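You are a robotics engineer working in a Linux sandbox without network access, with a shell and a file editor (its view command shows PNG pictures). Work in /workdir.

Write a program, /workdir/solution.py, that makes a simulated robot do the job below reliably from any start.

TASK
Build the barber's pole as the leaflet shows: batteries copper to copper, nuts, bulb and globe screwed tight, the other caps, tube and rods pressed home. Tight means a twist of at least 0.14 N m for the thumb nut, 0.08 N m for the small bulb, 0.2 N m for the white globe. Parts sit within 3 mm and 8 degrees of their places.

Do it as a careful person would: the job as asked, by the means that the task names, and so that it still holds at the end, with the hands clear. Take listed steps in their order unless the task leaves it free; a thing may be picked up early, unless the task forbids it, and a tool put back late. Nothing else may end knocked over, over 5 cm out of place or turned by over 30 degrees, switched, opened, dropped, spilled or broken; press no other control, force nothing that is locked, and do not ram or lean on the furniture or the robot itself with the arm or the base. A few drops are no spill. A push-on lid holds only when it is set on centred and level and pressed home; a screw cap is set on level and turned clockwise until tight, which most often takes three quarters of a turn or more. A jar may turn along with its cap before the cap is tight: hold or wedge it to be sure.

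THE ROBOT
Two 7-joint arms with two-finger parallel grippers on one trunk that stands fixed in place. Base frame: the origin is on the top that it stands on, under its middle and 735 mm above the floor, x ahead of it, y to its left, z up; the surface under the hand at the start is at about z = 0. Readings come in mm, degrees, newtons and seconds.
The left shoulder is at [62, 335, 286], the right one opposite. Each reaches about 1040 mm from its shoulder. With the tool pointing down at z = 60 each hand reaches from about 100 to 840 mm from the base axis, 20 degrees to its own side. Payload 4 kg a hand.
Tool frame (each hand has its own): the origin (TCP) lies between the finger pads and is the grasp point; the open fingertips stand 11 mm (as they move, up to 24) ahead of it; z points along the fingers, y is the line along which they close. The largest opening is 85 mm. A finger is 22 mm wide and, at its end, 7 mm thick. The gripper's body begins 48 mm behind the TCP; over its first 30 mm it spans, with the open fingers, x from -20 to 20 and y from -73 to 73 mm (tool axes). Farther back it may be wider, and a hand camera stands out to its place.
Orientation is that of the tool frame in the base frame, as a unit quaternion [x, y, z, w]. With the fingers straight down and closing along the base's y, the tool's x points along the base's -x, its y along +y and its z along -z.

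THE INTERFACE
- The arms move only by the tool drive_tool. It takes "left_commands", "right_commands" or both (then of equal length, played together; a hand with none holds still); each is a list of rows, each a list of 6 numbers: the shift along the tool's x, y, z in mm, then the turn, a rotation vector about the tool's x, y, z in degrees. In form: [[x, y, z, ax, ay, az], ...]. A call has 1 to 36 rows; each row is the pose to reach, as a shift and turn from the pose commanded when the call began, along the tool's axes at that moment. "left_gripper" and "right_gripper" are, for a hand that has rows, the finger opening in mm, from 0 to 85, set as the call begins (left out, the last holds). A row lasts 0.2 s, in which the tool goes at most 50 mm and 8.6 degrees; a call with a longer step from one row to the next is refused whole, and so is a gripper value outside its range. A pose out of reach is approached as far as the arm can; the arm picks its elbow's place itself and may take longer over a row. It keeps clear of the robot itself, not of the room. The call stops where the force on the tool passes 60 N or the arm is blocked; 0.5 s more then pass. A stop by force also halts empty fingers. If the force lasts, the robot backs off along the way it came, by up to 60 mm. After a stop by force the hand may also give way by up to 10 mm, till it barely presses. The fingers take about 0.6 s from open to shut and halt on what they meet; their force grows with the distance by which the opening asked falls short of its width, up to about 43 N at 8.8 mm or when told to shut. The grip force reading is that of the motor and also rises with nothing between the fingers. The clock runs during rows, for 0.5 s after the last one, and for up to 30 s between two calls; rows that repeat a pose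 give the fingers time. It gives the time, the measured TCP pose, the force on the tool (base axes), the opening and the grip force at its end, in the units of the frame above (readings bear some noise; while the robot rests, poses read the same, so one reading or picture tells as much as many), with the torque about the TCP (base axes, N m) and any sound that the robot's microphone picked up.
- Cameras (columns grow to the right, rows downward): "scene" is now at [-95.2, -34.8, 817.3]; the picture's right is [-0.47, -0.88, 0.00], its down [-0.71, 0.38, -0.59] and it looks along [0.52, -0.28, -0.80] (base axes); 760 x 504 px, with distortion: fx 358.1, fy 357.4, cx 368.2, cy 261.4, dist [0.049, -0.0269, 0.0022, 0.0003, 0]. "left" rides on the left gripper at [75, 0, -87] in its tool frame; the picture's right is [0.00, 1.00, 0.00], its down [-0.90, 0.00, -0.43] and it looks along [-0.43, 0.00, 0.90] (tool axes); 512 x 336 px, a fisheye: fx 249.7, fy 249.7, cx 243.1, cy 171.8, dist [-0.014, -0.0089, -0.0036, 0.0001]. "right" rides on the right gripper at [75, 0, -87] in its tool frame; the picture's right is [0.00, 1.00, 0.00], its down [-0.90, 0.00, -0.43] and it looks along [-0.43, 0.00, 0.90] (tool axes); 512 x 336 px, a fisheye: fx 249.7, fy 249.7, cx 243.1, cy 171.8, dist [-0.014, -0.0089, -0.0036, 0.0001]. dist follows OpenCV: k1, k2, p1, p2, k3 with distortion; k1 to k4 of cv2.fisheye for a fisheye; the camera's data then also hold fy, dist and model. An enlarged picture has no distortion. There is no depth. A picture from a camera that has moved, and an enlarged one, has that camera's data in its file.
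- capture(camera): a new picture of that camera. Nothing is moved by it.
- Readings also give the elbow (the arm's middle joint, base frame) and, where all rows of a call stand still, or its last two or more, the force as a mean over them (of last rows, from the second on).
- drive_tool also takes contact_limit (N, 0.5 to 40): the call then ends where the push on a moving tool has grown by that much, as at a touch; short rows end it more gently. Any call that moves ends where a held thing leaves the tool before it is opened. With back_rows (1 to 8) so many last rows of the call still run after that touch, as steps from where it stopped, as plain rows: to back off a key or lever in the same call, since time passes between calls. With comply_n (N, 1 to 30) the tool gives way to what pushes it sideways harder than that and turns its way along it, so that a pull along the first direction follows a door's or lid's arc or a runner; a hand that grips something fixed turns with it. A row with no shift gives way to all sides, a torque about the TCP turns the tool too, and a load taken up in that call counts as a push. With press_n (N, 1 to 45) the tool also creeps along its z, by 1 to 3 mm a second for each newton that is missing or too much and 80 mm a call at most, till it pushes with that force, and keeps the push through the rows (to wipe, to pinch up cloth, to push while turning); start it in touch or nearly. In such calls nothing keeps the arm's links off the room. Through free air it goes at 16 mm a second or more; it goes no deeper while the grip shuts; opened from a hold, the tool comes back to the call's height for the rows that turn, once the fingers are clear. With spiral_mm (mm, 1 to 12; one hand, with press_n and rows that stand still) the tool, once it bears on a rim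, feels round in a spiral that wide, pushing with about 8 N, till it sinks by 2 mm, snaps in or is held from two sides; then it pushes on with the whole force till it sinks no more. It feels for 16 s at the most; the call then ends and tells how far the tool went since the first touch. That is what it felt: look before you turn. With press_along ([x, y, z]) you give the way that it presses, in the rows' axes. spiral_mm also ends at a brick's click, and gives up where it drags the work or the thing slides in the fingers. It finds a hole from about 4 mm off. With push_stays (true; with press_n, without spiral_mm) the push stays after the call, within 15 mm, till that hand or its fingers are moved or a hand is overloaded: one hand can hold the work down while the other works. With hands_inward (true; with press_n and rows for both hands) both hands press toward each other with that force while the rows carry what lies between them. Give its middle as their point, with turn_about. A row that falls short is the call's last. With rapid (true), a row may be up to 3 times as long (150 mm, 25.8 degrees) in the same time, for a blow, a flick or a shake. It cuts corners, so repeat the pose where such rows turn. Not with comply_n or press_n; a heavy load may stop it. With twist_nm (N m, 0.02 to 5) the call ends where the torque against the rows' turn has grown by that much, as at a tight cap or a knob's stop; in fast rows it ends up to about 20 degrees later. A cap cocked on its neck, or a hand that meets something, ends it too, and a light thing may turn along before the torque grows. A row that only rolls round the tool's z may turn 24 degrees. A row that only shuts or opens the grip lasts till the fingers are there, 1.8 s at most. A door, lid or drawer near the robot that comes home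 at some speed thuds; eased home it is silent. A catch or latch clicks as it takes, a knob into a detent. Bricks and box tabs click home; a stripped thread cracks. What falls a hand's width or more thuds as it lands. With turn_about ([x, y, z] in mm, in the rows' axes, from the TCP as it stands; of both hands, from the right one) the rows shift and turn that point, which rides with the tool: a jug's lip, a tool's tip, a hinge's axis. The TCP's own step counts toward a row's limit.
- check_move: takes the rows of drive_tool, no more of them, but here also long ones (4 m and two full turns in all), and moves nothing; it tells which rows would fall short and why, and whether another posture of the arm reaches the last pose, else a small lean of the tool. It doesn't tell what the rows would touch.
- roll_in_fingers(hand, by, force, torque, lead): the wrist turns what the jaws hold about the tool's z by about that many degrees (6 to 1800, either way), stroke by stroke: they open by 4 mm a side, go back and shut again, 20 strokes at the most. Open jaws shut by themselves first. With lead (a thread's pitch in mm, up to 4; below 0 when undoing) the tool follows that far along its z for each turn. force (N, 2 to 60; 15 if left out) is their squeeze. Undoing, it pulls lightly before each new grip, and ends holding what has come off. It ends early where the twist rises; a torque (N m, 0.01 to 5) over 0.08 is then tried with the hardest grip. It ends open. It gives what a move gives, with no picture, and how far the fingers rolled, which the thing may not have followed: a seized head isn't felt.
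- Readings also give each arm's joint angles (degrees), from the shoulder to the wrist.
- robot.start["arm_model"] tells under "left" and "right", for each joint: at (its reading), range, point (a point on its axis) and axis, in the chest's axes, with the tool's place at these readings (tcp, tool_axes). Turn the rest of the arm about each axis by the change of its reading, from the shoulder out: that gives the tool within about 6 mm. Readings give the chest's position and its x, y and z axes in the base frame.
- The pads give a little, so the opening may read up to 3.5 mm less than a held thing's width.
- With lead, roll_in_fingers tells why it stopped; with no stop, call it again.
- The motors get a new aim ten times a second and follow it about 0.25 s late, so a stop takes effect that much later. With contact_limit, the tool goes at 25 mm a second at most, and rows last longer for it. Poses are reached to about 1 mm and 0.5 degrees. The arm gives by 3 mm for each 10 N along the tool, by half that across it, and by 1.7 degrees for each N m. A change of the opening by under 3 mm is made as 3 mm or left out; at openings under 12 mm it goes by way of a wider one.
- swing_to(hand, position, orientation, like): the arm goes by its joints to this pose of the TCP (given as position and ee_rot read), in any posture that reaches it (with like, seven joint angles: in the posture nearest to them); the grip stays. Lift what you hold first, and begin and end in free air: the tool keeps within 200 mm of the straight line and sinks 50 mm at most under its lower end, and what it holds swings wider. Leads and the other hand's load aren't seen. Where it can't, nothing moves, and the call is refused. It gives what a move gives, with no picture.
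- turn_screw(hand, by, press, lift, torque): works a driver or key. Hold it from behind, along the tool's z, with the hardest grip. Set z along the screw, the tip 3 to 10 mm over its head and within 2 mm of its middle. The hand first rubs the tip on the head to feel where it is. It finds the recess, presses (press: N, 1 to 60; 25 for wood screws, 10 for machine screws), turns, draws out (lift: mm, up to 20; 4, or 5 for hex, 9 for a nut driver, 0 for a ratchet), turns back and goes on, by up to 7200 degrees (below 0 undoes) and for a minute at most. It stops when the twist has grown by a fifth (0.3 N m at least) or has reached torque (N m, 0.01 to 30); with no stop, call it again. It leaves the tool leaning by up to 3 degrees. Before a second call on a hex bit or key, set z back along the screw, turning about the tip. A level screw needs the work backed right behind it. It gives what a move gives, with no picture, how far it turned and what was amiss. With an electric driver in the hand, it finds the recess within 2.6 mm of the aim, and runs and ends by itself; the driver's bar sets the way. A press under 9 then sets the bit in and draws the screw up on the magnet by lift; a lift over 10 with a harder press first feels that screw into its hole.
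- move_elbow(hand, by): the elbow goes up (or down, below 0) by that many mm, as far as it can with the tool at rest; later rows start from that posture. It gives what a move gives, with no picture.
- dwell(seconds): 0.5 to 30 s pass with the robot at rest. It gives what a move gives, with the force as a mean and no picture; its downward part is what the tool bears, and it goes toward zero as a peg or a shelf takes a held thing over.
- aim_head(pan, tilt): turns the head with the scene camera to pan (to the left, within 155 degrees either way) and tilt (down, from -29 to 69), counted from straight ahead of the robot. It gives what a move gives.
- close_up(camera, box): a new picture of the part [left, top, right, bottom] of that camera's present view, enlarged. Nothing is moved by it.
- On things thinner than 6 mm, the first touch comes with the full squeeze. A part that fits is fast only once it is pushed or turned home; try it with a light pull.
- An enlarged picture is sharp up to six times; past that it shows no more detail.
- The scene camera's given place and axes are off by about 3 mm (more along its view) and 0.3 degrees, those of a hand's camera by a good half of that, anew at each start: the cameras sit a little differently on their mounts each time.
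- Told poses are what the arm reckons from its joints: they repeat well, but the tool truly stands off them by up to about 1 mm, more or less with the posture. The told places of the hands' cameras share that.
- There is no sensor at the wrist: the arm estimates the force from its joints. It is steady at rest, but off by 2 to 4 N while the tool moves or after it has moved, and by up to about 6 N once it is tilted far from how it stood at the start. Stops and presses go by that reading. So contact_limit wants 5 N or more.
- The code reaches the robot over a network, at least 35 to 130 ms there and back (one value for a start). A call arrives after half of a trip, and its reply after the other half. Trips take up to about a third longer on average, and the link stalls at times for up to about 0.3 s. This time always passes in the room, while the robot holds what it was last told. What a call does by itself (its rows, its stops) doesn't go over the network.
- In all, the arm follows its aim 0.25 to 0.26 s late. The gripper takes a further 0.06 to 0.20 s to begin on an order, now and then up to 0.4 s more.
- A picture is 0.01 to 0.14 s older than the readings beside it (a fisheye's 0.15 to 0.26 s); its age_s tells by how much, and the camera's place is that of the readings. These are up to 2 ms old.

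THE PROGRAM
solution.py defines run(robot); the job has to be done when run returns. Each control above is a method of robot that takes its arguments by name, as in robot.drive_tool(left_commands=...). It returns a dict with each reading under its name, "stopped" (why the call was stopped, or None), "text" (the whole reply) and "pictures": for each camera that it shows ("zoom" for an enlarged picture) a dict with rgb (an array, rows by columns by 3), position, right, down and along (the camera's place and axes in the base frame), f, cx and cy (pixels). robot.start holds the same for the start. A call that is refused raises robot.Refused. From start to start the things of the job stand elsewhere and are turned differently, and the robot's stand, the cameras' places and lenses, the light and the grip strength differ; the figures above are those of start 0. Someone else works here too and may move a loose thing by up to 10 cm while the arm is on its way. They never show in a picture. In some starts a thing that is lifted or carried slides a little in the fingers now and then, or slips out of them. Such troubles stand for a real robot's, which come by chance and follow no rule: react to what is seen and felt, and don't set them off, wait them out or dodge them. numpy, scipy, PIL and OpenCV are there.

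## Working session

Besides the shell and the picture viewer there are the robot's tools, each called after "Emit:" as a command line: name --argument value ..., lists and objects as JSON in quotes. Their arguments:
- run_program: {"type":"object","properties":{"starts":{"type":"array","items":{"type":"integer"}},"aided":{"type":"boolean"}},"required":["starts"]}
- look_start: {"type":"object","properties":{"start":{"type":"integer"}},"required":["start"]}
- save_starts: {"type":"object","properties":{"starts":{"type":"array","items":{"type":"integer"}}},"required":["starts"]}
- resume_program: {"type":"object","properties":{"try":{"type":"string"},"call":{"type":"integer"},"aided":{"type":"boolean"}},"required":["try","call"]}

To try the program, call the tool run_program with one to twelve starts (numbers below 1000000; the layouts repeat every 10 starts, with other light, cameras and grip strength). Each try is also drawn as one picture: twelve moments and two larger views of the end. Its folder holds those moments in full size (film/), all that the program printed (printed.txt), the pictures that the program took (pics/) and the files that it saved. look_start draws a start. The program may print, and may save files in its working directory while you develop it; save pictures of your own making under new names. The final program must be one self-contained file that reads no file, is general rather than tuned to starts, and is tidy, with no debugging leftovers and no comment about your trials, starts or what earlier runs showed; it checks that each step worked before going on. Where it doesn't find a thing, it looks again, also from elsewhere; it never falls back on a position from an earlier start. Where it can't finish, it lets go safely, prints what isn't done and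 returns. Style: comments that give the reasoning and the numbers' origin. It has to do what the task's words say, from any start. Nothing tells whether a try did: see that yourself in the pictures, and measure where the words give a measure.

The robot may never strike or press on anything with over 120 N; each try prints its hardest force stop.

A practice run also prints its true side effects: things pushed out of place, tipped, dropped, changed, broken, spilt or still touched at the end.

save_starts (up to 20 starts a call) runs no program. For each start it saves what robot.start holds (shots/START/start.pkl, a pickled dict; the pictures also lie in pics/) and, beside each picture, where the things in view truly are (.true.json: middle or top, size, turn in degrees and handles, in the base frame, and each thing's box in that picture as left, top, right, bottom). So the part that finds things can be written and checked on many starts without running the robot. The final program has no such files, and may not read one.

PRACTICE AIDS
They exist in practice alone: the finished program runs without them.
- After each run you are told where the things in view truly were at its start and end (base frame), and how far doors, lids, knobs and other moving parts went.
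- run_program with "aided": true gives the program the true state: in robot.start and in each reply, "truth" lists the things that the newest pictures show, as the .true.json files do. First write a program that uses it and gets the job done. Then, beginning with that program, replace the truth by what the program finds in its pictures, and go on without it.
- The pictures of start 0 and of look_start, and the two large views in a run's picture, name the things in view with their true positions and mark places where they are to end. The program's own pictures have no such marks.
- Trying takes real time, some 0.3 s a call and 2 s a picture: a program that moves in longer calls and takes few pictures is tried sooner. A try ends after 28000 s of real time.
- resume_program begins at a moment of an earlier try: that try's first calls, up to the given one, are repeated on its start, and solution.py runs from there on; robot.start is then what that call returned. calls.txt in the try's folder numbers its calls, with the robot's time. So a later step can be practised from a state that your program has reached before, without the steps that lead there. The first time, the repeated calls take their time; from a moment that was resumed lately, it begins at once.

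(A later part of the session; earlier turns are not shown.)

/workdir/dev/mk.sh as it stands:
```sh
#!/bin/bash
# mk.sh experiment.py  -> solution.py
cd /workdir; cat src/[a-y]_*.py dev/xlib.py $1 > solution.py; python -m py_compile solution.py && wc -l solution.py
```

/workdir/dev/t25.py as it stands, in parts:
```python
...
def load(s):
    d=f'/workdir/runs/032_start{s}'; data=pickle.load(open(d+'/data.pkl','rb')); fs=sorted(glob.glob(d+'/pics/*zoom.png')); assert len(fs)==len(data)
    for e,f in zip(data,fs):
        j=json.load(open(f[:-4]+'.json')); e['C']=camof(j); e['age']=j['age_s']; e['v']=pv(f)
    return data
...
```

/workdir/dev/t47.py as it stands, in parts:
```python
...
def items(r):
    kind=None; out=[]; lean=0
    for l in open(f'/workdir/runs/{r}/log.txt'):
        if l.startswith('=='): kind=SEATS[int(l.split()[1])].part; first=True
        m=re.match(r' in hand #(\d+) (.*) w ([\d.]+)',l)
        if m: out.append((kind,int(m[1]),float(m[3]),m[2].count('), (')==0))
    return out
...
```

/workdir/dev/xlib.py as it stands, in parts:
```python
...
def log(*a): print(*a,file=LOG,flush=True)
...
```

View /workdir/runs/051_start71/film.png

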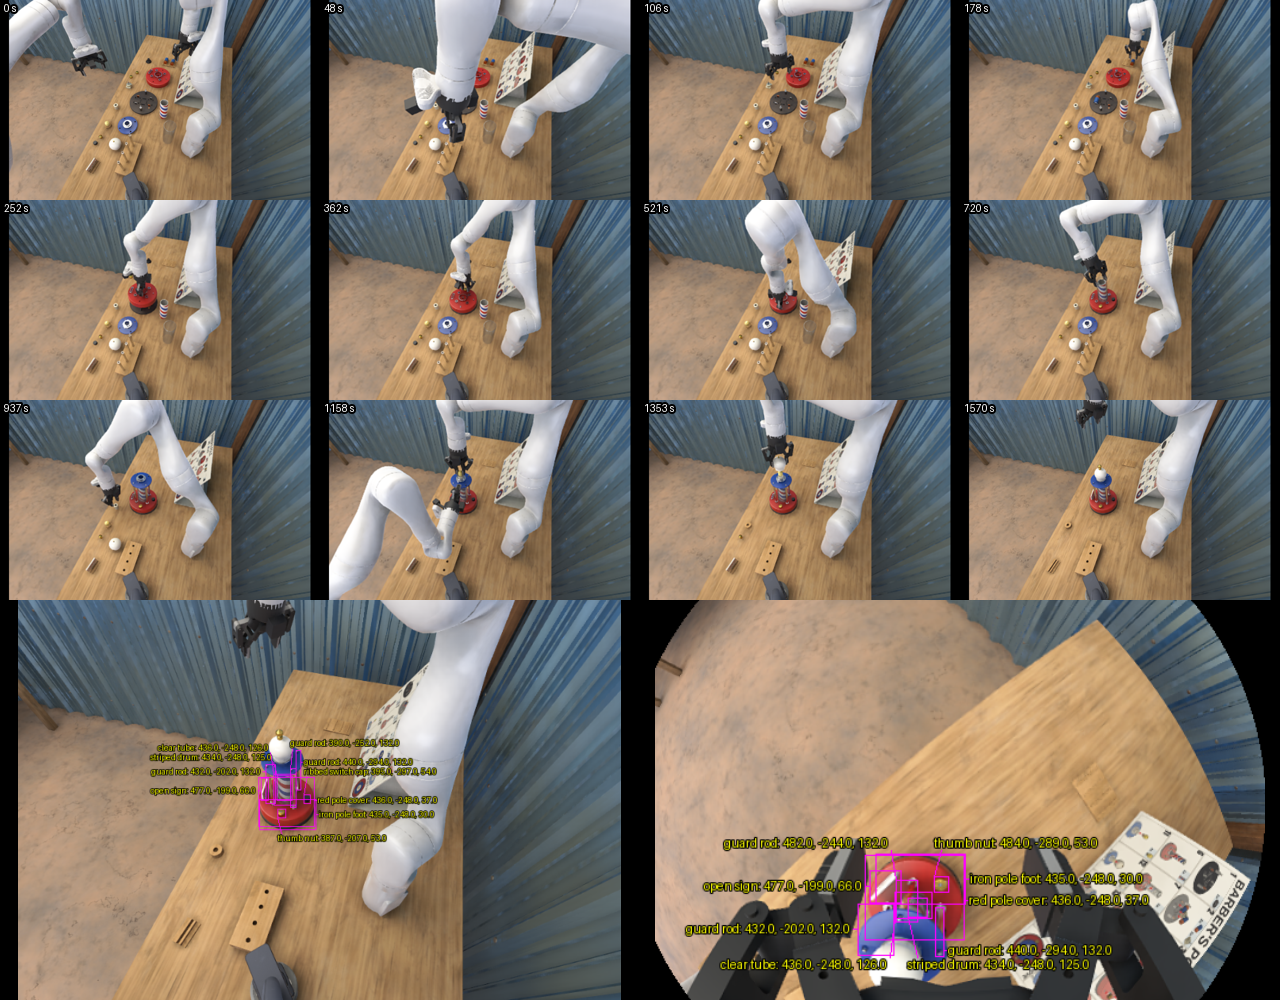

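```bash
cd /workdir; for s in 71 70 72; do echo "--- $s"; awk '/^== 16/,/^== 17/' runs/051_start$s/log.txt | grep -v "^ J\|travel\|  L " | sed 's/ tu(.*//' | cut -c1-200; done
```

```text
--- 71
== 16 the bulb #440 t998
 plan 7 along 0.0 w 23 lean 0 rolls 4 7
 sight 0.66 [-0.5 -0.2] -0.1
 marks 0.65 [0.2 0.2] 0.0
 close look bulb [(0.88, [389.2, 1.0], 0.0), (0.19, [384.4, 3.0], 0.0)]
 plan 7 along 0.0 w 23 lean 0 rolls 4 7
 still there 0.84 [ 0.1 -0.2  0.3]
 in hand #449 [(0.69, [-0.0, 0.4, -0.3])] w 22.8
 steady [-76. 356. 207. -40.] [-78. 334. 207. -40.]
 work 0.72 [0.3 0. ]
 in hand #458 [(0.72, [-0.0, 0.3, -0.4]), (0.72, [-0.0, 0.3, -0.4]), (0.72, [-0.6, 0.3, -0.5])] w 22.8
  touch #460 [ 0.3 -0.3  7.3] F3  
  eased #460 [0. 0. 0.] F3  
  centre 0.69 0.82 -0.21 [ 0.5  -0.09 -0.31] -0.1
  centre 0.69 0.83 -0.25 [ 0.51 -0.13 -0.26] -0.1
  centre 0.70 -0.02 0.24 [ 0.46 -0.04 -0.1 ] -0.1
  stroke #469 Tz 0.09 F 1 2 2 p 436.2 -248.1 281.4 w 22.8 g 5.7 L -2 -1 -2 T0.33
  centre 0.70 -0.30 -0.12 [ 0.58 -0.   -0.22] -0.1
  stroke #472 Tz -0.10 F 2 2 2 p 436.2 -248.4 280.2 w 22.8 g 6.3 L -2 -1 -2 T0.34
  centre 0.68 -0.09 0.36 [ 0.49 -0.12 -0.06] -0.1
  stroke #475 Tz -0.09 F 2 1 0 p 436.2 -247.9 278.1 w 22.8 g 6.4 L -2 -1 -2 T0.33
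  centre 0.68 -0.27 0.41 [ 0.41 -0.17 -0.2 ] -0.2
  stroke #478 Tz -0.05 F 3 2 1 p 436.5 -247.8 276.6 w 22.8 g 6.8 L -2 -1 -2 T0.35
  centre 0.69 -0.28 0.22 [ 0.7  -0.26 -0.16] -0.2
  stroke #481 Tz -0.18 F 1 0 2 p 436.3 -247.9 275.5 w 22.8 g 6.5 L -2 -1 -2 T0.34
  centre 0.70 -0.57 -0.17 [ 0.32 -0.05 -0.3 ] -0.1
  centre 0.70 -0.64 -0.04 [ 0.34 -0.02 -0.45] -0.1
  centre 0.70 0.21 0.05 [ 0.29 -0.03 -0.4 ] -0.1
  idle 0.01 felt [ 0.04  0.06  0.13  0.12  0.06  0.05  0.04 -0.03]10 #508 Tz -0.02 F 1 -0 20 p 435.8 -247.7 275.1 w 22.8 g 28.1 L -1 -1 -3 T0.27
  centre 0.69 1.43 0.23 [ 0.21  0.15 -0.51] -0.1
  centre 0.70 0.55 0.67 [ 0.33 -0.01 -0.52] -0.2
  centre 0.70 0.10 -0.22 [ 0.38  0.2  -0.42] -0.2
  idle 0.01 felt [-0.04  0.06 -0.03 -0.01  0.07  0.06  0.    0.01]10 #537 Tz 0.02 F -1 0 20 p 436.0 -247.7 273.6 w 22.8 g 33.0 L -1 -0 -3 T0.28
  centre 0.68 1.26 -0.05 [ 0.14  0.18 -0.45] -0.2
  centre 0.68 0.41 0.39 [ 0.09 -0.09 -0.59] -0.2
  centre 0.68 -0.08 -0.54 [ 0.4  -0.12 -0.28] -0.2
  centre 0.68 -0.10 -0.53 [ 0.39 -0.11 -0.34] -0.2
  idle -0.03 felt [ 0.06  0.04  0.04  0.04  0.12  0.02 -0.08 -0.03]10 #569 Tz -0.06 F 0 -0 21 p 436.0 -247.7 271.0 w 22.4 g 32.9 L -1 -0 -3 T0.28
  centre 0.68 1.13 0.39 [ 0.31 -0.19 -0.4 ] -0.2
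  centre 0.68 1.11 0.44 [ 0.39 -0.14 -0.44] -0.2
  centre 0.68 -0.23 0.07 [ 0.15 -0.41 -0.68] -0.2
  idle -0.02 felt [ 0.08 -0.03  0.06  0.09 -0.06  0.02 -0.02  0.06]10 #598 Tz 0.04 F -1 0 19 p 436.4 -247.9 268.4 w 22.4 g 27.0 L -1 -0 -3 T0.29
TROUBLE the bulb does not come tight [ 436. -248.  231.] 
== 16 the bulb #605 t1237
 steady [-76. 356. 207. -40.] [-78. 334. 207. -40.]
  centre 0.69 -0.29 -0.96 [ 0.19 -0.14 -0.54] -0.2
  centre 0.69 0.13 -0.03 [ 0.22 -0.4  -0.38] -0.3
  idle -0.05 felt [ 0.04 -0.02 -0.02 -0.08  0.08  0.01  0.02  0.1 ]10 #637 Tz 0.05 F 2 1 20 p 436.0 -247.9 275.2 w 22.4 g 28.4 L -0 -2 1 T0.36
  centre 0.69 1.14 0.43 [ 0.12  0.16 -0.12] -0.3
  centre 0.68 -0.18 0.08 [ 0.31 -0.1  -0.44] -0.3
  idle -0.13 felt [0.17 0.13 0.19]3 #658 Tz 0.06 F -0 0 20 p 436.1 -247.8 275.5 w 22.8 g 33.0 L -1 -2 1 T0.38
 inspect 0.85 [ 0.   0.  -1.6]  0
== 17 the white globe #666 t1324
--- 70
== 16 the bulb #474 t1026
 plan 7 along 0.0 w 23 lean 0 rolls -15 -17
 sight 0.64 [-0.4 -0.1] -0.2
 marks 0.71 [0.1 0.2] 0.0
 close look bulb [(0.89, [441.0, 43.9], 0.0), (0.18, [437.7, 48.1], 0.0)]
 plan 7 along 0.0 w 23 lean 0 rolls -15 -17
 still there 0.85 [-0.   0.   0.5]
 in hand #483 [(0.68, [0.0, -0.2, 0.0])] w 22.9
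 steady [-71. 343. 207. -43.] [-73. 319. 207. -43.]
 work 0.72 [0.3 0.3]
 in hand #492 [(0.73, [-0.0, -0.1, -0.0]), (0.73, [-0.0, -0.1, -0.0]), (0.75, [-0.2, -0.1, -0.0])] w 22.9
  touch #494 [ 0.3 -0.   7.4] F6  
  eased #495 [-0.1  0.   0. ] F3  
  centre 0.69 0.46 -0.16 [0.31 0.29 0.04] 0.2
  stroke #500 Tz -0.12 F 1 -1 0 p 445.7 -244.3 281.2 w 22.9 g 7.5 L -1 0 1 T0.46
  centre 0.70 0.48 -0.35 [ 0.43  0.21 -0.31] 0.2
  centre 0.69 0.47 -0.41 [ 0.42  0.15 -0.32] 0.2
  centre 0.68 -0.40 0.19 [ 0.24  0.15 -0.1 ] 0.2
  stroke #507 Tz -0.10 F 1 2 1 p 446.2 -244.5 279.4 w 22.9 g 6.2 L -1 -0 0 T0.47
  centre 0.70 -0.16 0.11 [0.39 0.07 0.09] 0.1
  stroke #510 Tz -0.06 F -2 -0 1 p 445.8 -245.0 277.9 w 22.9 g 7.4 L -1 0 1 T0.46
  centre 0.69 -0.15 0.35 [ 0.2   0.11 -0.26] 0.1
  stroke #513 Tz -0.06 F -0 -1 0 p 446.0 -244.5 276.7 w 22.9 g 7.4 L -1 -0 1 T0.49
  centre 0.69 -0.32 0.57 [ 0.22  0.03 -0.09] 0.2
  centre 0.69 -0.26 0.47 [ 0.28  0.03 -0.12] 0.2
  centre 0.69 0.54 -0.06 [ 0.18 -0.   -0.19] 0.2
  centre 0.68 0.49 -0.02 [ 0.14  0.04 -0.16] 0.2
  stroke #522 Tz -0.12 F 0 -1 2 p 445.9 -244.4 274.5 w 22.9 g 6.8 L -1 0 1 T0.45
  centre 0.69 -0.12 -0.43 [ 0.43  0.12 -0.01] -0.4
  idle -0.04 felt [0.1  0.09 0.07 0.06 0.13 0.14 0.05 0.15]10 #545 Tz 0.11 F -2 -2 18 p 446.3 -244.2 270.7 w 22.9 g 34.1 L -0 0 1 T0.35
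  centre 0.68 1.81 0.19 [ 0.35  0.24 -0.34] 0.1
  centre 0.67 0.47 -0.11 [ 0.42  0.14 -0.25] 0.1
  idle -0.18 felt [0.14 0.16 0.31]3 #566 Tz 0.13 F -1 -3 19 p 446.6 -244.4 267.3 w 22.4 g 28.3 L -0 0 0 T0.37
 inspect 0.86 [ 0.1  0.2 -1.2]  0
== 17 the white globe #574 t1199
--- 72
== 16 the bulb #430 t961
 plan 8 along 0.0 w 23 lean 0 rolls 58 57
 sight 0.66 [0. 0.] 0.1
 marks 0.74 [-0.3  0.1] 0.0
 close look bulb [(0.88, [393.4, 80.7], 0.0), (0.23, [392.2, 73.9], 0.0)]
 plan 8 along 0.0 w 23 lean 0 rolls 59 57
 still there 0.86 [-0.1 -0.  -0.6]
 in hand #441 [(0.72, [-0.0, -0.2, 0.9])] w 22.9
 steady [-75. 301. 207. -40.] [-78. 279. 207. -40.]
 work 0.72 [-0.5  0.3]
 in hand #451 [(0.78, [-0.0, -0.2, 0.9]), (0.78, [-0.0, -0.1, 0.9]), (0.77, [-0.2, -0.1, 0.9])] w 22.9
  touch #453 [-0.2  0.3  8.4] F0  hardest press of base, trunk or arm so far: 65 N | stops so far: 1
  eased #453 [0. 0. 0.] F0  hardest press of base, trunk or arm so far: 65 N | stops so far: 1
  centre 0.73 -0.74 0.36 [-0.31  0.01 -0.58] -0.1
  centre 0.71 0.41 0.05 [-0.37  0.1  -0.85] -0.2
  stroke #460 Tz 0.14 F -1 -1 -1 p 415.5 -203.6 281.3 w 22.9 g 6.1 L -2 -2 -4 T0.44
  centre 0.72 -0.10 0.01 [-0.47 -0.04 -0.84] -0.3
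  stroke #463 Tz 0.10 F -1 -1 1 p 415.7 -204.0 279.8 w 22.9 g 7.3 L -2 -2 -4 T0.46
  centre 0.71 0.39 -0.54 [-0.29  0.01 -0.72] -0.2
  centre 0.73 -0.42 0.56 [-0.1   0.01 -0.86] -0.2
  centre 0.72 -0.03 0.02 [-0.31  0.07 -0.89] -0.2
  stroke #470 Tz 0.04 F -1 1 0 p 416.0 -203.9 278.0 w 22.9 g 6.7 L -2 -2 -4 T0.48
  centre 0.71 0.19 0.16 [ 0.11  0.01 -1.04] -0.3
  stroke #473 Tz 0.09 F -2 -1 2 p 415.6 -203.5 276.5 w 22.9 g 6.9 L -2 -2 -4 T0.50
  centre 0.71 0.46 -0.29 [-0.42  0.16 -0.63] -0.2
  centre 0.71 -0.46 -0.16 [-0.34  0.09 -0.66] -0.1
  stroke #478 Tz 0.06 F -1 -0 1 p 416.1 -203.5 274.9 w 22.9 g 7.3 L -2 -2 -4 T0.48
  centre 0.70 -0.32 0.07 [-0.3   0.02 -0.54] -0.6
  idle 0.05 felt [0.15 0.06 0.26]3 #494 Tz 0.31 F -1 2 20 p 416.0 -204.2 269.2 w 22.9 g 34.9 L -2 -1 -4 T0.39
 inspect 0.85 [ 0.   0.  -1.2]  0
== 17 the white globe #502 t1114
```

```bash
cd /workdir; for r in runs/049* runs/050*; do echo "--- $r"; awk '/^== 16/,/^== 18/' $r/log.txt | grep "idle\|stroke\|touch" | sed 's/ tu(.*//' | cut -c1-200; done
```

```text
--- runs/049_start66
  touch #438 [0.4 0.4 8.1] F-1  
  stroke #447 Tz 0.01 F 0 1 -1 p 413.6 -183.2 280.8 w 22.7 g 6.0 L -0 -2 2 T-0.13
  stroke #450 Tz 0.03 F -0 0 -1 p 413.4 -183.7 279.3 w 22.7 g 7.8 L -0 -2 2 T-0.11
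  stroke #453 Tz 0.11 F 0 1 -1 p 413.8 -183.1 277.6 w 22.7 g 7.1 L -0 -2 2 T-0.11
  stroke #458 Tz 0.03 F -1 1 -0 p 413.6 -183.3 276.4 w 22.7 g 7.5 L -0 -2 2 T-0.09
  stroke #468 Tz 0.01 F -1 -0 0 p 413.6 -183.3 275.2 w 22.7 g 7.4 L -0 -2 1 T-0.09
  idle -0.02 felt [0.14 0.21 0.1 ]3 #484 Tz 0.08 F -2 -0 14 p 414.1 -183.5 274.9 w 22.7 g 31.6 L 1 -1 1 T-0.15
  touch #513 [-0.  -0.3  6.9] F-1  
  stroke #518 Tz -0.11 F -0 1 -0 p 413.9 -183.1 265.6 w 59.2 g 12.4 L -1 -0 1 T-0.06
  stroke #521 Tz 0.01 F -1 2 -1 p 413.8 -183.0 263.5 w 56.3 g 1.9 L -1 -1 0 T-0.06
  stroke #526 Tz 0.18 F 0 2 -1 p 413.6 -183.1 261.4 w 59.2 g 12.2 L -1 -1 0 T-0.10
  idle -0.04 felt [0.16 0.17 0.19 0.22 0.18 0.26 0.29 0.32]8 #549 Tz 0.28 F 1 -1 -1 p 413.5 -183.2 261.4 w 58.9 g 31.1 L 0 0 0 T-0.18
--- runs/049_start67
  touch #453 [0.4 0.1 8.9] F1  
  stroke #465 Tz 0.18 F -1 1 -1 p 370.8 -172.2 281.5 w 22.6 g 7.6 L -4 0 3 T0.26
  stroke #472 Tz 0.06 F -2 1 0 p 370.2 -171.8 279.5 w 22.9 g 7.6 L -4 0 3 T0.27
  stroke #475 Tz 0.25 F -3 -1 -0 p 370.7 -171.3 277.9 w 22.9 g 8.2 L -4 0 3 T0.27
  stroke #478 Tz 0.13 F -4 -1 1 p 370.7 -171.6 276.2 w 22.9 g 8.4 L -3 0 3 T0.26
  stroke #487 Tz 0.15 F -2 0 -2 p 370.8 -171.5 275.1 w 22.9 g 8.7 L -4 0 3 T0.26
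  idle 0.13 felt [0.17 0.14 0.05 0.19 0.09 0.09 0.2  0.1 ]8 #515 Tz 0.23 F -0 -0 13 p 369.8 -171.0 273.3 w 22.9 g 34.9 L -3 1 2 T0.16
  touch #546 [-0.2  0.4  6.2] F4  
  stroke #557 Tz 0.19 F -2 -2 -1 p 370.7 -171.4 263.4 w 58.1 g 6.9 L -2 -0 4 T0.32
  stroke #560 Tz 0.08 F -2 -1 -0 p 370.7 -171.2 261.9 w 58.8 g 11.9 L -2 -0 4 T0.35
  stroke #563 Tz 0.23 F -1 -1 -1 p 371.0 -171.1 259.8 w 58.1 g 9.2 L -2 -0 4 T0.29
  idle -0.02 felt [0.25 0.32 0.36]3 #581 Tz 0.34 F -1 -1 1 p 369.9 -172.2 259.8 w 58.8 g 41.0 L -2 0 4 T0.22
--- runs/049_start68
  touch #494 [-0.1 -0.1  7.9] F1  
  stroke #501 Tz -0.08 F -1 1 -1 p 449.1 -192.3 280.9 w 22.7 g 10.1 L -2 1 2 T-0.03
  stroke #504 Tz -0.03 F -1 0 0 p 449.6 -192.5 279.4 w 22.7 g 11.3 L -2 1 2 T-0.02
  stroke #507 Tz 0.08 F -1 0 1 p 448.7 -192.2 277.9 w 22.7 g 11.7 L -2 1 2 T-0.03
  stroke #510 Tz -0.02 F -1 0 -0 p 449.0 -192.3 277.1 w 22.7 g 12.1 L -2 1 2 T-0.02
  stroke #513 Tz 0.06 F -1 4 1 p 448.9 -192.4 274.9 w 22.7 g 11.7 L -1 1 2 T-0.08
  idle -0.01 felt [-0.08 -0.12  0.06 -0.    0.01 -0.1   0.08 -0.02]10 #538 Tz -0.03 F -3 -0 15 p 448.8 -192.3 274.6 w 22.7 g 34.9 L -0 2 1 T-0.09
  idle -0.01 felt [-0.    0.04  0.1   0.13  0.19]5 #564 Tz 0.18 F -3 -1 16 p 448.5 -192.6 271.9 w 22.7 g 39.7 L -0 2 1 T-0.10
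  touch #592 [-0.1 -0.3  7. ] F1  
  stroke #599 Tz -0.07 F -0 -0 -1 p 448.8 -192.0 265.5 w 58.9 g 15.8 L -2 1 -1 T0.17
  stroke #602 Tz 0.14 F -2 2 0 p 448.8 -192.2 263.7 w 58.4 g 14.9 L -2 1 -1 T0.25
  stroke #607 Tz 0.13 F -2 3 -0 p 449.0 -191.9 262.0 w 58.9 g 15.3 L -1 1 -1 T0.26
  idle -0.08 felt [0.28 0.28 0.33]3 #625 Tz 0.25 F -1 -0 -1 p 448.2 -192.6 261.5 w 57.6 g 39.4 L -1 0 -1 T0.28
--- runs/050_start63
  touch #477 [ 0.2 -0.1  7.3] F1  
  stroke #489 Tz 0.02 F -0 1 -0 p 407.0 -203.5 281.6 w 22.9 g 9.1 L -1 1 1 T-0.24
  stroke #498 Tz 0.00 F -1 -0 2 p 407.2 -203.4 280.2 w 22.9 g 8.4 L -1 1 1 T-0.26
  stroke #501 Tz -0.05 F -2 1 2 p 406.8 -203.2 278.8 w 22.9 g 7.9 L -1 1 2 T-0.25
  stroke #504 Tz -0.02 F 0 -1 -1 p 406.8 -203.0 277.0 w 22.9 g 8.5 L -1 1 1 T-0.24
  stroke #507 Tz 0.08 F 0 4 -0 p 406.7 -203.1 275.3 w 22.4 g 8.4 L -1 1 1 T-0.25
  idle -0.11 felt [0.14 0.1  0.08 0.1  0.07 0.09 0.14 0.19]8 #528 Tz 0.08 F -2 1 17 p 407.1 -203.0 274.0 w 22.9 g 35.2 L -0 2 1 T-0.29
  touch #558 [0.2 0.4 7.5] F0  
  stroke #567 Tz -0.04 F -1 2 -0 p 406.8 -203.2 266.0 w 56.3 g 3.2 L 0 3 2 T-0.48
  stroke #570 Tz -0.11 F -0 3 0 p 406.9 -203.0 264.1 w 59.2 g 13.9 L 1 3 3 T-0.57
  stroke #573 Tz -0.10 F -1 0 -0 p 406.9 -203.2 262.0 w 56.3 g 3.0 L 1 3 3 T-0.58
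  idle -0.13 felt [0.17 0.17 0.21 0.23 0.29 0.3  0.31]7 #591 Tz 0.18 F -1 1 2 p 406.7 -203.4 262.2 w 57.6 g 36.3 L 2 4 2 T-0.66
--- runs/050_start65
  touch #503 [ 0.4 -0.8  8. ] F-1  
  stroke #510 Tz -0.07 F -1 2 -2 p 479.3 -216.0 281.5 w 22.8 g 7.7 L -2 -0 0 T0.31
  stroke #513 Tz 0.03 F 2 1 -2 p 479.3 -216.1 279.5 w 22.8 g 7.6 L -2 -0 0 T0.28
  stroke #516 Tz -0.22 F 1 1 -0 p 479.3 -216.2 277.6 w 22.8 g 7.8 L -2 -0 1 T0.29
  stroke #521 Tz -0.16 F 0 3 -2 p 479.6 -215.9 276.8 w 22.8 g 7.8 L -1 -0 0 T0.27
  stroke #524 Tz 0.07 F -0 -1 -1 p 479.1 -216.5 275.4 w 22.8 g 7.7 L -2 -0 0 T0.28
  idle -0.02 felt [0.21 0.11 0.15]3 #540 Tz 0.13 F -3 0 15 p 479.3 -215.9 272.3 w 22.8 g 27.7 L -1 0 -0 T0.22
  touch #569 [-0.   0.3  6.7] F4  
  stroke #581 Tz -0.03 F 3 2 0 p 479.6 -215.4 262.4 w 58.1 g 7.3 L -1 1 2 T0.19
  stroke #591 Tz -0.05 F 2 3 -3 p 479.5 -215.7 260.6 w 58.4 g 10.9 L -2 1 2 T0.24
  stroke #594 Tz 0.13 F 0 1 -2 p 479.7 -215.7 258.8 w 58.4 g 7.8 L -2 1 2 T0.22
  idle -0.04 felt [0.11 0.2  0.16 0.17 0.25 0.3  0.37]7 #612 Tz 0.33 F 3 -0 -1 p 479.3 -215.8 258.6 w 56.8 g 27.1 L -1 1 3 T0.08
--- runs/050_start69
  touch #445 [ 0.3 -0.4  7.4] F3  
  stroke #452 Tz -0.05 F 1 -1 1 p 432.5 -245.4 280.4 w 22.9 g 5.0 L -2 0 4 T0.34
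  stroke #455 Tz -0.12 F 1 0 0 p 432.7 -245.5 278.7 w 22.9 g 5.5 L -2 0 4 T0.31
  stroke #458 Tz -0.27 F 2 0 -0 p 432.6 -245.7 277.6 w 22.9 g 5.7 L -2 0 4 T0.33
  stroke #461 Tz -0.08 F 2 -1 -2 p 432.8 -245.4 276.4 w 22.9 g 6.1 L -2 -0 4 T0.31
  stroke #468 Tz -0.09 F 1 -1 -0 p 432.5 -245.8 274.9 w 22.9 g 6.2 L -2 -0 4 T0.32
  idle -0.11 felt [0.09 0.23 0.36]3 #484 Tz 0.25 F -1 -0 15 p 432.9 -246.2 271.9 w 22.9 g 29.4 L -2 -0 3 T0.27
  touch #513 [-0.1  0.4  7. ] F0  
  stroke #520 Tz -0.23 F 2 2 1 p 432.6 -245.8 265.3 w 57.6 g 5.1 L -2 0 3 T0.18
  stroke #523 Tz -0.29 F 1 -1 1 p 432.7 -245.5 263.2 w 59.2 g 11.5 L -2 0 2 T0.23
  stroke #526 Tz 0.01 F 2 -1 0 p 432.7 -245.6 261.5 w 57.2 g 4.3 L -1 0 2 T0.22
  idle -0.00 felt [0.13 0.21 0.   0.16 0.13 0.24 0.29 0.51]18 #555 Tz 0.51 F 2 -2 -1 p 432.6 -245.6 261.3 w 57.2 g 23.5 L -0 2 2 T0.08
```

```bash
cd /workdir; grep -c "hardest" runs/*/log.txt | grep -v ":0"; n=$(grep -n "hardest" runs/051_start72/log.txt | head -1 | cut -d: -f1); sed -n "$((n-32)),$((n+2))p" runs/051_start72/log.txt | cut -c1-220; cat dev/res.sh
```

```text
runs/049_start66/log.txt:1
runs/051_start72/log.txt:19
 J  #336 104 -97 221 roll -100 swing 4 j 31 -3 -44 126 -2 56 -104 e 39 -350 706 
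 still there 0.76 [ 0.1  0.1 -1. ]
 in hand #340 [(0.72, [-0.0, 0.1, 0.6])] w 9.5
  travel 212 [217, 217, 241, 241, 256, 256, 391, 391, 376, 376] 235
 J  #343 464 -210 235 roll -19 swing -9 j 0 21 -21 96 8 64 -36 e 208 -334 680 
 work 0.63 [ 0.2 -0.2]
 in hand #345 [(0.67, [-0.0, 0.1, 0.7]), (0.67, [-0.0, 0.1, 0.7])] w 9.5
 steer 0.87 0.81 [-0.4  0.2] [-1.   0.8]
  touch #348 [0.5 0.6 1.6] F3 T(462 -210 z47 y149 t0) 
  press16 #349 [ 0.6  0.1 -0.8] F15 T(461 -210 z46 y149 t0) heard: snap
  eased #350 [-0.4 -0.1  0.1] F4 T(461 -210 z46 y149 t0) 
 inspect 0.76 [-0.  -0.2  0.3] T(461 -210 z46 y150 t0) 0
== 13 the guard rod #353 t814
 plan 19 along 0.0 w 10 lean 0 rolls -17 61
  travel 262 [262, 261] 261
 J  #354 406 -231 260 roll 71 swing -10 j -15 13 -38 103 9 66 51 e 149 -361 696 
 sight 0.58 [-0.1 -0.4] -0.1
  travel 260 [260, 259] 259
 J  #356 10 -99 259 roll -61 swing 62 j -6 -40 -57 120 -34 85 -10 e -217 -307 601 
 close look guard rod [(0.85, [74.4, -65.3], 0.0)]
 plan 21 along 0.0 w 10 lean 0 rolls 13 61
 J lifted #358 22 -90 260 roll -59 swing 60 j -9 -39 -60 119 -34 84 -11 e -207 -296 609 stopped (right hand): the arm was blocked (forearm on something outside); the commanded pose is now the measured one
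  travel 260 [260, 229] 221
 J  #359 74 -61 220 roll 13 swing 26 j -20 -17 -87 121 -20 61 33 e -71 -293 684 
 still there 0.72 [-0.   0.  -1.2]
 in hand #363 [(0.75, [0.0, 0.1, 1.2])] w 9.5
 J lifted #365 74 -61 212 roll 12 swing 14 j -28 -9 -104 122 -10 55 20 e -13 -305 700 
  travel 212 [218, 218, 226, 226, 242, 242] 235
 J  #366 423 -153 234 roll 61 swing 34 j -113 -28 -115 98 -27 70 83 e 129 -133 652 
 work 0.60 [-0.4  0.2]
 in hand #368 [(0.71, [0.0, 0.0, 1.2]), (0.71, [0.0, 0.0, 1.2])] w 9.5
 steer 0.86 0.96 [-0.1 -0.2] [-0.   1.5]
  touch #371 [-0.2 -0.7  0.9] F2 T(421 -159 z47 y119 t0) hardest press of base, trunk or arm so far: 65 N | stops so far: 1
  press16 #372 [ 0.1 -0.3 -1.2] F15 T(422 -158 z46 y119 t0) heard: snap | hardest press of base, trunk or arm so far: 65 N | stops so far: 1
  eased #373 [-0.2  0.1 -0. ] F1 T(422 -158 z46 y119 t0) hardest press of base, trunk or arm so far: 65 N | stops so far: 1
#!/bin/bash
# res.sh run step [last] -> solution.py that goes on from that step; prints the call number
cd /workdir; f=$(find runs/$1 -name state.txt|head -1)
python - "$f" $2 ${3:-20} <<'P'
import sys,json
l=[l for l in open(sys.argv[1]) if json.loads(l)['step']==int(sys.argv[2])][0].strip()
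open('/workdir/x/res.py','w').write("STATE=%r\ndef run(robot):\n    b,k=load_state(robot,STATE)\n    finish(b,k,%s)\n"%(l,sys.argv[3])); print('call',json.loads(l)['call'])
P
dev/mk.sh x/res.py
```

View /workdir/runs/051_start72/film.png

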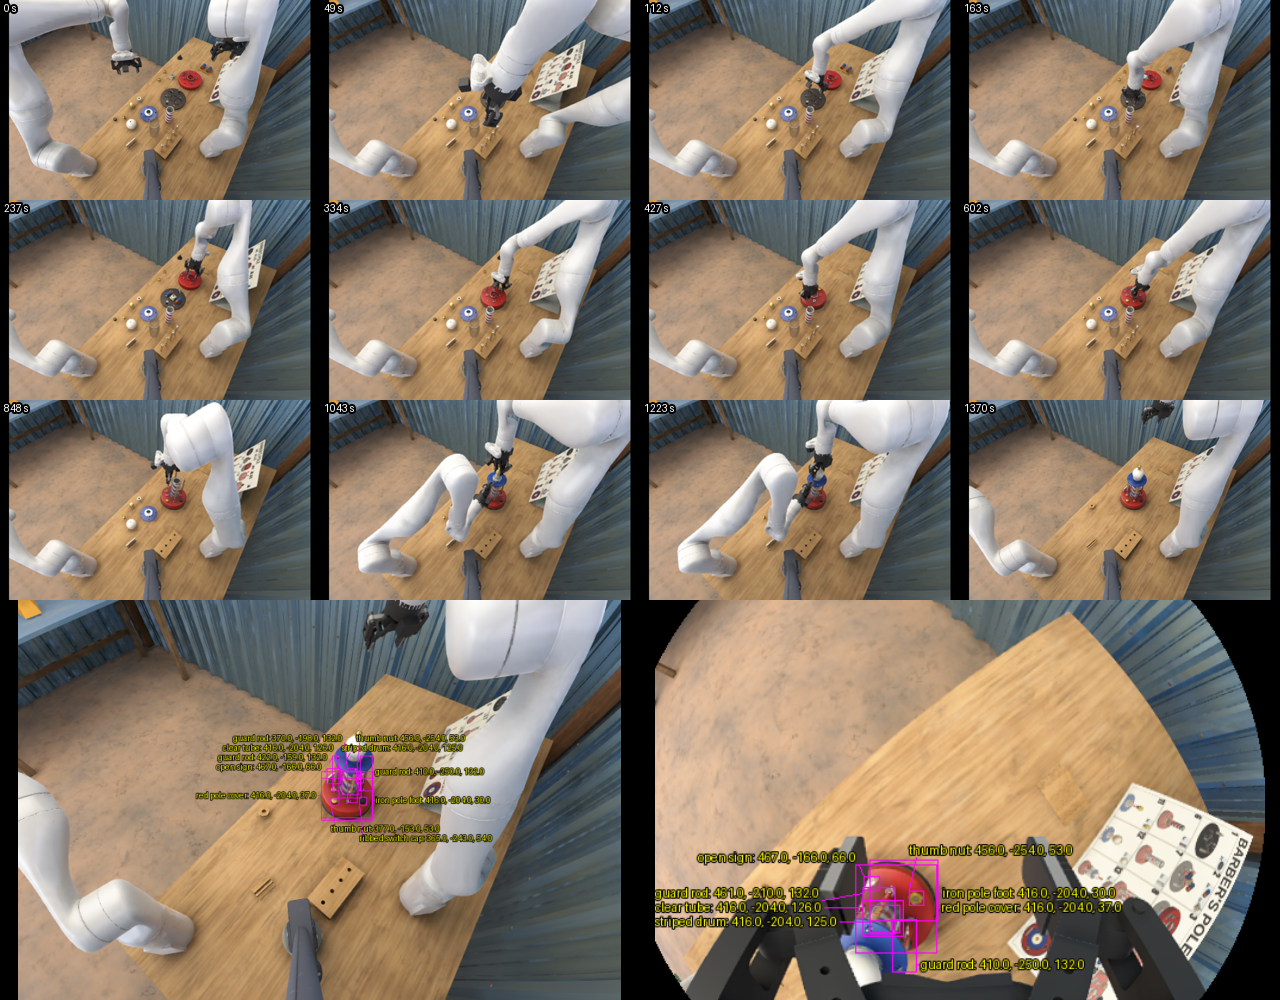

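```bash
cd /workdir; sed -n 352,368p runs/051_start72/calls.txt | cut -c1-200; cat > dev/t49.py <<'E'
import re,glob,numpy as np,math
for r in sorted(glob.glob('/workdir/runs/04[7-9]_start*')+glob.glob('/workdir/runs/05*')):
    try: L=open(r+'/log.txt').read().split('\n')
    except: continue
    st=[l for l in L if l.startswith('stock')]
    if not st: continue
    P=np.array([[float(x) for x in re.findall(r'-?\d+\.',l[l.index('['):])[:2]] for l in st])
    d=np.linalg.svd(P-P.mean(0))[2][0]; d=d*np.sign(d[0]); n=np.array([d[1],-d[0]])   # toward the wall
    out=[]; step='-'
    for l in L:
        if l.startswith('=='): step=l.split()[1]
        m=re.match(r' J (\w*) ?#(\d+) (-?\d+) (-?\d+) (-?\d+) roll (-?\d+) swing (-?\d+) j (.*) e (-?\d+) (-?\d+) (-?\d+)',l)
        if m:
            e=np.array([int(m[9]),int(m[10])]); out.append(((e-[62,-335])@n,int(m[7]),step,m[2],m[1],m[3],m[4],m[5],e.tolist(),m[11]))
    out.sort(reverse=True); print(r[-11:],'n',n.round(2),'lifts',sum(o[4]=='lifted' for o in out),'max|swing|',max(abs(o[1]) for o in out))
    for o in out[:3]: print('     %.0f'%o[0],*o[1:])
E
python dev/t49.py
```

```text
352 814.4 s drive_tool
353 814.5 s close_up
354 819.2 s drive_tool
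355 819.3 s close_up
356 823.4 s drive_tool
357 823.4 s close_up
358 825.2 s move_elbow
359 829.0 s drive_tool
360 829.1 s close_up
361 832.1 s drive_tool
362 833.2 s drive_tool
363 833.3 s close_up
364 834.9 s drive_tool
365 836.3 s move_elbow
366 842.9 s drive_tool
367 842.9 s close_up
368 843.2 s close_up
048_start62 n [-0.64 -0.77] lifts 18 max|swing| 60
     123 19 - 15  108 -69 439 [-38, -411] 686
     112 -12 - 20  327 -288 439 [-29, -405] 690
     105 -3 - 18  252 -143 439 [-2, -418] 693
048_start64 n [-0.71 -0.7 ] lifts 17 max|swing| 58
     123 18 - 17 lifted 108 -69 439 [-32, -415] 686
     123 18 - 15  108 -69 439 [-32, -415] 686
     102 7 - 18  253 -143 438 [-34, -383] 693
048_start65 n [-0.53 -0.85] lifts 16 max|swing| 29
     128 -21 1 164  311 -234 438 [14, -456] 684
     124 -17 1 121  311 -234 438 [2, -444] 687
     123 -18 1 207  311 -234 439 [5, -445] 686
049_start66 n [-0.74 -0.68] lifts 13 max|swing| 34
     127 20 - 15  109 -70 439 [-42, -409] 686
     114 -12 - 20  327 -288 439 [-28, -405] 690
     104 -2 - 18  252 -144 439 [-5, -416] 691
049_start67 n [-0.66 -0.75] lifts 10 max|swing| 20
     124 19 - 15  108 -70 439 [-40, -411] 686
     109 9 - 17 lifted 109 -70 439 [5, -430] 690
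     106 -10 - 20  327 -287 438 [-29, -397] 692
049_start68 n [-0.59 -0.81] lifts 8 max|swing| 43
     142 43 13 355  13 -101 257 [-146, -359] 651
     122 19 - 15  108 -69 439 [-38, -413] 687
     114 -14 - 22 lifted 327 -288 439 [-21, -416] 690
050_start63 n [-0.68 -0.73] lifts 13 max|swing| 24
     124 19 - 15  109 -70 438 [-40, -409] 686
     110 -11 - 20  327 -288 439 [-28, -401] 691
     104 6 - 17 lifted 109 -70 439 [13, -432] 691
050_start65 n [-0.53 -0.85] lifts 13 max|swing| 28
     118 20 - 15  109 -70 439 [-42, -409] 686
     107 7 - 17 lifted 109 -70 439 [13, -431] 691
     106 -12 - 20  327 -287 438 [-28, -404] 690
050_start69 n [-0.65 -0.76] lifts 12 max|swing| 28
     120 17 - 17 lifted 108 -70 439 [-30, -414] 688
     120 17 - 15  108 -70 439 [-30, -414] 688
     100 7 - 18  252 -144 439 [-34, -385] 692
051_start70 n [-0.73 -0.68] lifts 11 max|swing| 24
     125 19 - 15  109 -70 438 [-40, -409] 687
     113 -12 - 20  327 -288 439 [-28, -404] 690
     104 -2 - 18  252 -143 439 [-5, -416] 692
051_start71 n [-0.72 -0.7 ] lifts 11 max|swing| 29
     126 19 - 15  108 -69 438 [-38, -413] 687
     120 -17 - 20  327 -288 439 [-19, -424] 687
     102 -7 - 18  252 -144 439 [11, -429] 692
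051_start72 n [-0.64 -0.77] lifts 32 max|swing| 62
     157 62 13 356  10 -99 259 [-217, -307] 601
     142 60 13 358 lifted 22 -90 260 [-207, -296] 609
     124 20 - 15  108 -70 439 [-41, -411] 686
```

```bash
cd /workdir/dev; cat > t50.py <<'E'
import json,numpy as np,cv2,re,glob
from PIL import Image
rng=np.random.default_rng(0); res={}; ims=[]
for s in range(10):
    f=f'/workdir/shots/{s}/pics/000_scene'; j=json.load(open(f+'.json')); im=np.array(Image.open(f+'.png').convert('RGB')).astype(float)
    g=cv2.GaussianBlur(im,(0,0),1.2); wood=((g[...,0]-g[...,2])>0.22*g[...,0]).astype(np.uint8); blue=((g[...,2]-g[...,0])>0.05*g[...,2]).astype(np.uint8)
    edge=(wood&cv2.dilate(blue,np.ones((5,5),np.uint8)))&(1-cv2.erode(wood,np.ones((3,3),np.uint8)))
    v,u=np.nonzero(edge); K=np.array([[j['f'],0,j['cx']],[0,j.get('fy',j['f']),j['cy']],[0,0,1]])
    x=cv2.undistortPoints(np.c_[u,v].astype(np.float64)[:,None],K,np.array(j['dist']))[:,0]
    d=x[:,:1]*j['right']+x[:,1:]*j['down']+np.array(j['along']); P=np.array(j['position'])+d*(-j['position'][2]/d[:,2:])
    P=P[:,:2]-[62,-335]; best=(0,)
    for a in np.radians(np.arange(-160,-105,.25)):
        n=np.array([np.cos(a),np.sin(a)]); c=P@n; h,e=np.histogram(c,np.arange(60,330,3)); k=h.argmax()
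        if h[k]>best[0]: best=(h[k],np.degrees(a),e[k]+1.5,n)
    res[s]=best; print(s,best[0],'normal %.1f'%best[1],'edge %.0f'%best[2])
json.dump({s:[b[3].tolist(),b[2]] for s,b in res.items()},open('edges.json','w'))
for r in sorted(glob.glob('/workdir/runs/04[3-9]_start*')+glob.glob('/workdir/runs/05*')):
    try: L=open(r+'/log.txt').read().split('\n')
    except: continue
    _,_,edge,n=res[int(r[-1])]; out=[]; step='-'
    for l in L:
        if l.startswith('=='): step=l.split()[1]
        m=re.match(r' J (\w*) ?#(\d+) (-?\d+) (-?\d+) (-?\d+) roll (-?\d+) swing (-?\d+) j (.*) e (-?\d+) (-?\d+) (-?\d+)',l)
        if m: out.append((round((np.array([int(m[9]),int(m[10])])-[62,-335])@n-edge),int(m[7]),step,m[2]))
    out.sort(reverse=True); print(r[-11:],out[:4])
E
python t50.py
```

```text
0 37 normal -141.8 edge 110
1 60 normal -135.0 edge 208
2 130 normal -134.8 edge 158
3 34 normal -135.0 edge 152
4 119 normal -134.8 edge 160
5 58 normal -134.8 edge 160
6 146 normal -134.5 edge 154
7 248 normal -134.5 edge 160
8 147 normal -135.0 edge 164
9 150 normal -134.8 edge 154
043_start61 [(-219, -2, '17', '41'), (-266, -1, '-', '3'), (-274, 1, '17', '53'), (-349, -12, '17', '45')]
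044_start61 [(-286, 6, '17', '33'), (-287, 6, '17', '43'), (-348, 1, '17', '35'), (-394, 2, '17', '37')]
045_start61 [(-221, -1, '17', '47'), (-269, -1, '17', '58'), (-340, -9, '17', '51'), (-353, -14, '17', '49')]
046_start61 [(-221, -1, '17', '2'), (-249, 1, '18', '89'), (-260, -1, '19', '117'), (-270, -1, '17', '13')]
047_start61 []
048_start62 [(-33, 19, '-', '15'), (-44, -12, '-', '20'), (-53, -3, '-', '18'), (-56, 6, '-', '17')]
048_start64 [(-38, 18, '-', '17'), (-38, 18, '-', '15'), (-59, 7, '-', '18'), (-71, -1, '-', '20')]
048_start65 [(-35, 20, '-', '15'), (-35, 19, '1', '99'), (-41, -17, '1', '121'), (-41, -21, '1', '164')]
049_start66 [(-29, 20, '-', '15'), (-41, -12, '-', '20'), (-50, 7, '-', '17'), (-50, -2, '-', '18')]
049_start67 [(-35, 19, '-', '15'), (-52, -10, '-', '20'), (-53, 9, '-', '17'), (-56, 0, '-', '18')]
049_start68 [(1, 43, '13', '355'), (-38, 19, '-', '15'), (-48, -14, '-', '22'), (-48, -14, '-', '20')]
050_start63 [(-27, 19, '-', '15'), (-41, -11, '-', '20'), (-48, 6, '-', '17'), (-48, -2, '-', '18')]
050_start65 [(-35, 20, '-', '15'), (-48, -12, '-', '20'), (-57, -2, '-', '18'), (-58, 7, '-', '17')]
050_start69 [(-34, 17, '-', '17'), (-34, 17, '-', '15'), (-51, 7, '-', '18'), (-64, -2, '-', '20')]
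051_start70 [(16, 19, '-', '15'), (4, -12, '-', '20'), (-7, -2, '-', '18'), (-10, 7, '-', '17')]
051_start71 [(-83, 19, '-', '15'), (-88, -17, '-', '20'), (-106, -7, '-', '18'), (-114, -4, '-', '22')]
051_start72 [(19, 62, '13', '356'), (4, 60, '13', '358'), (-31, 20, '-', '15'), (-46, -11, '-', '20')]
```

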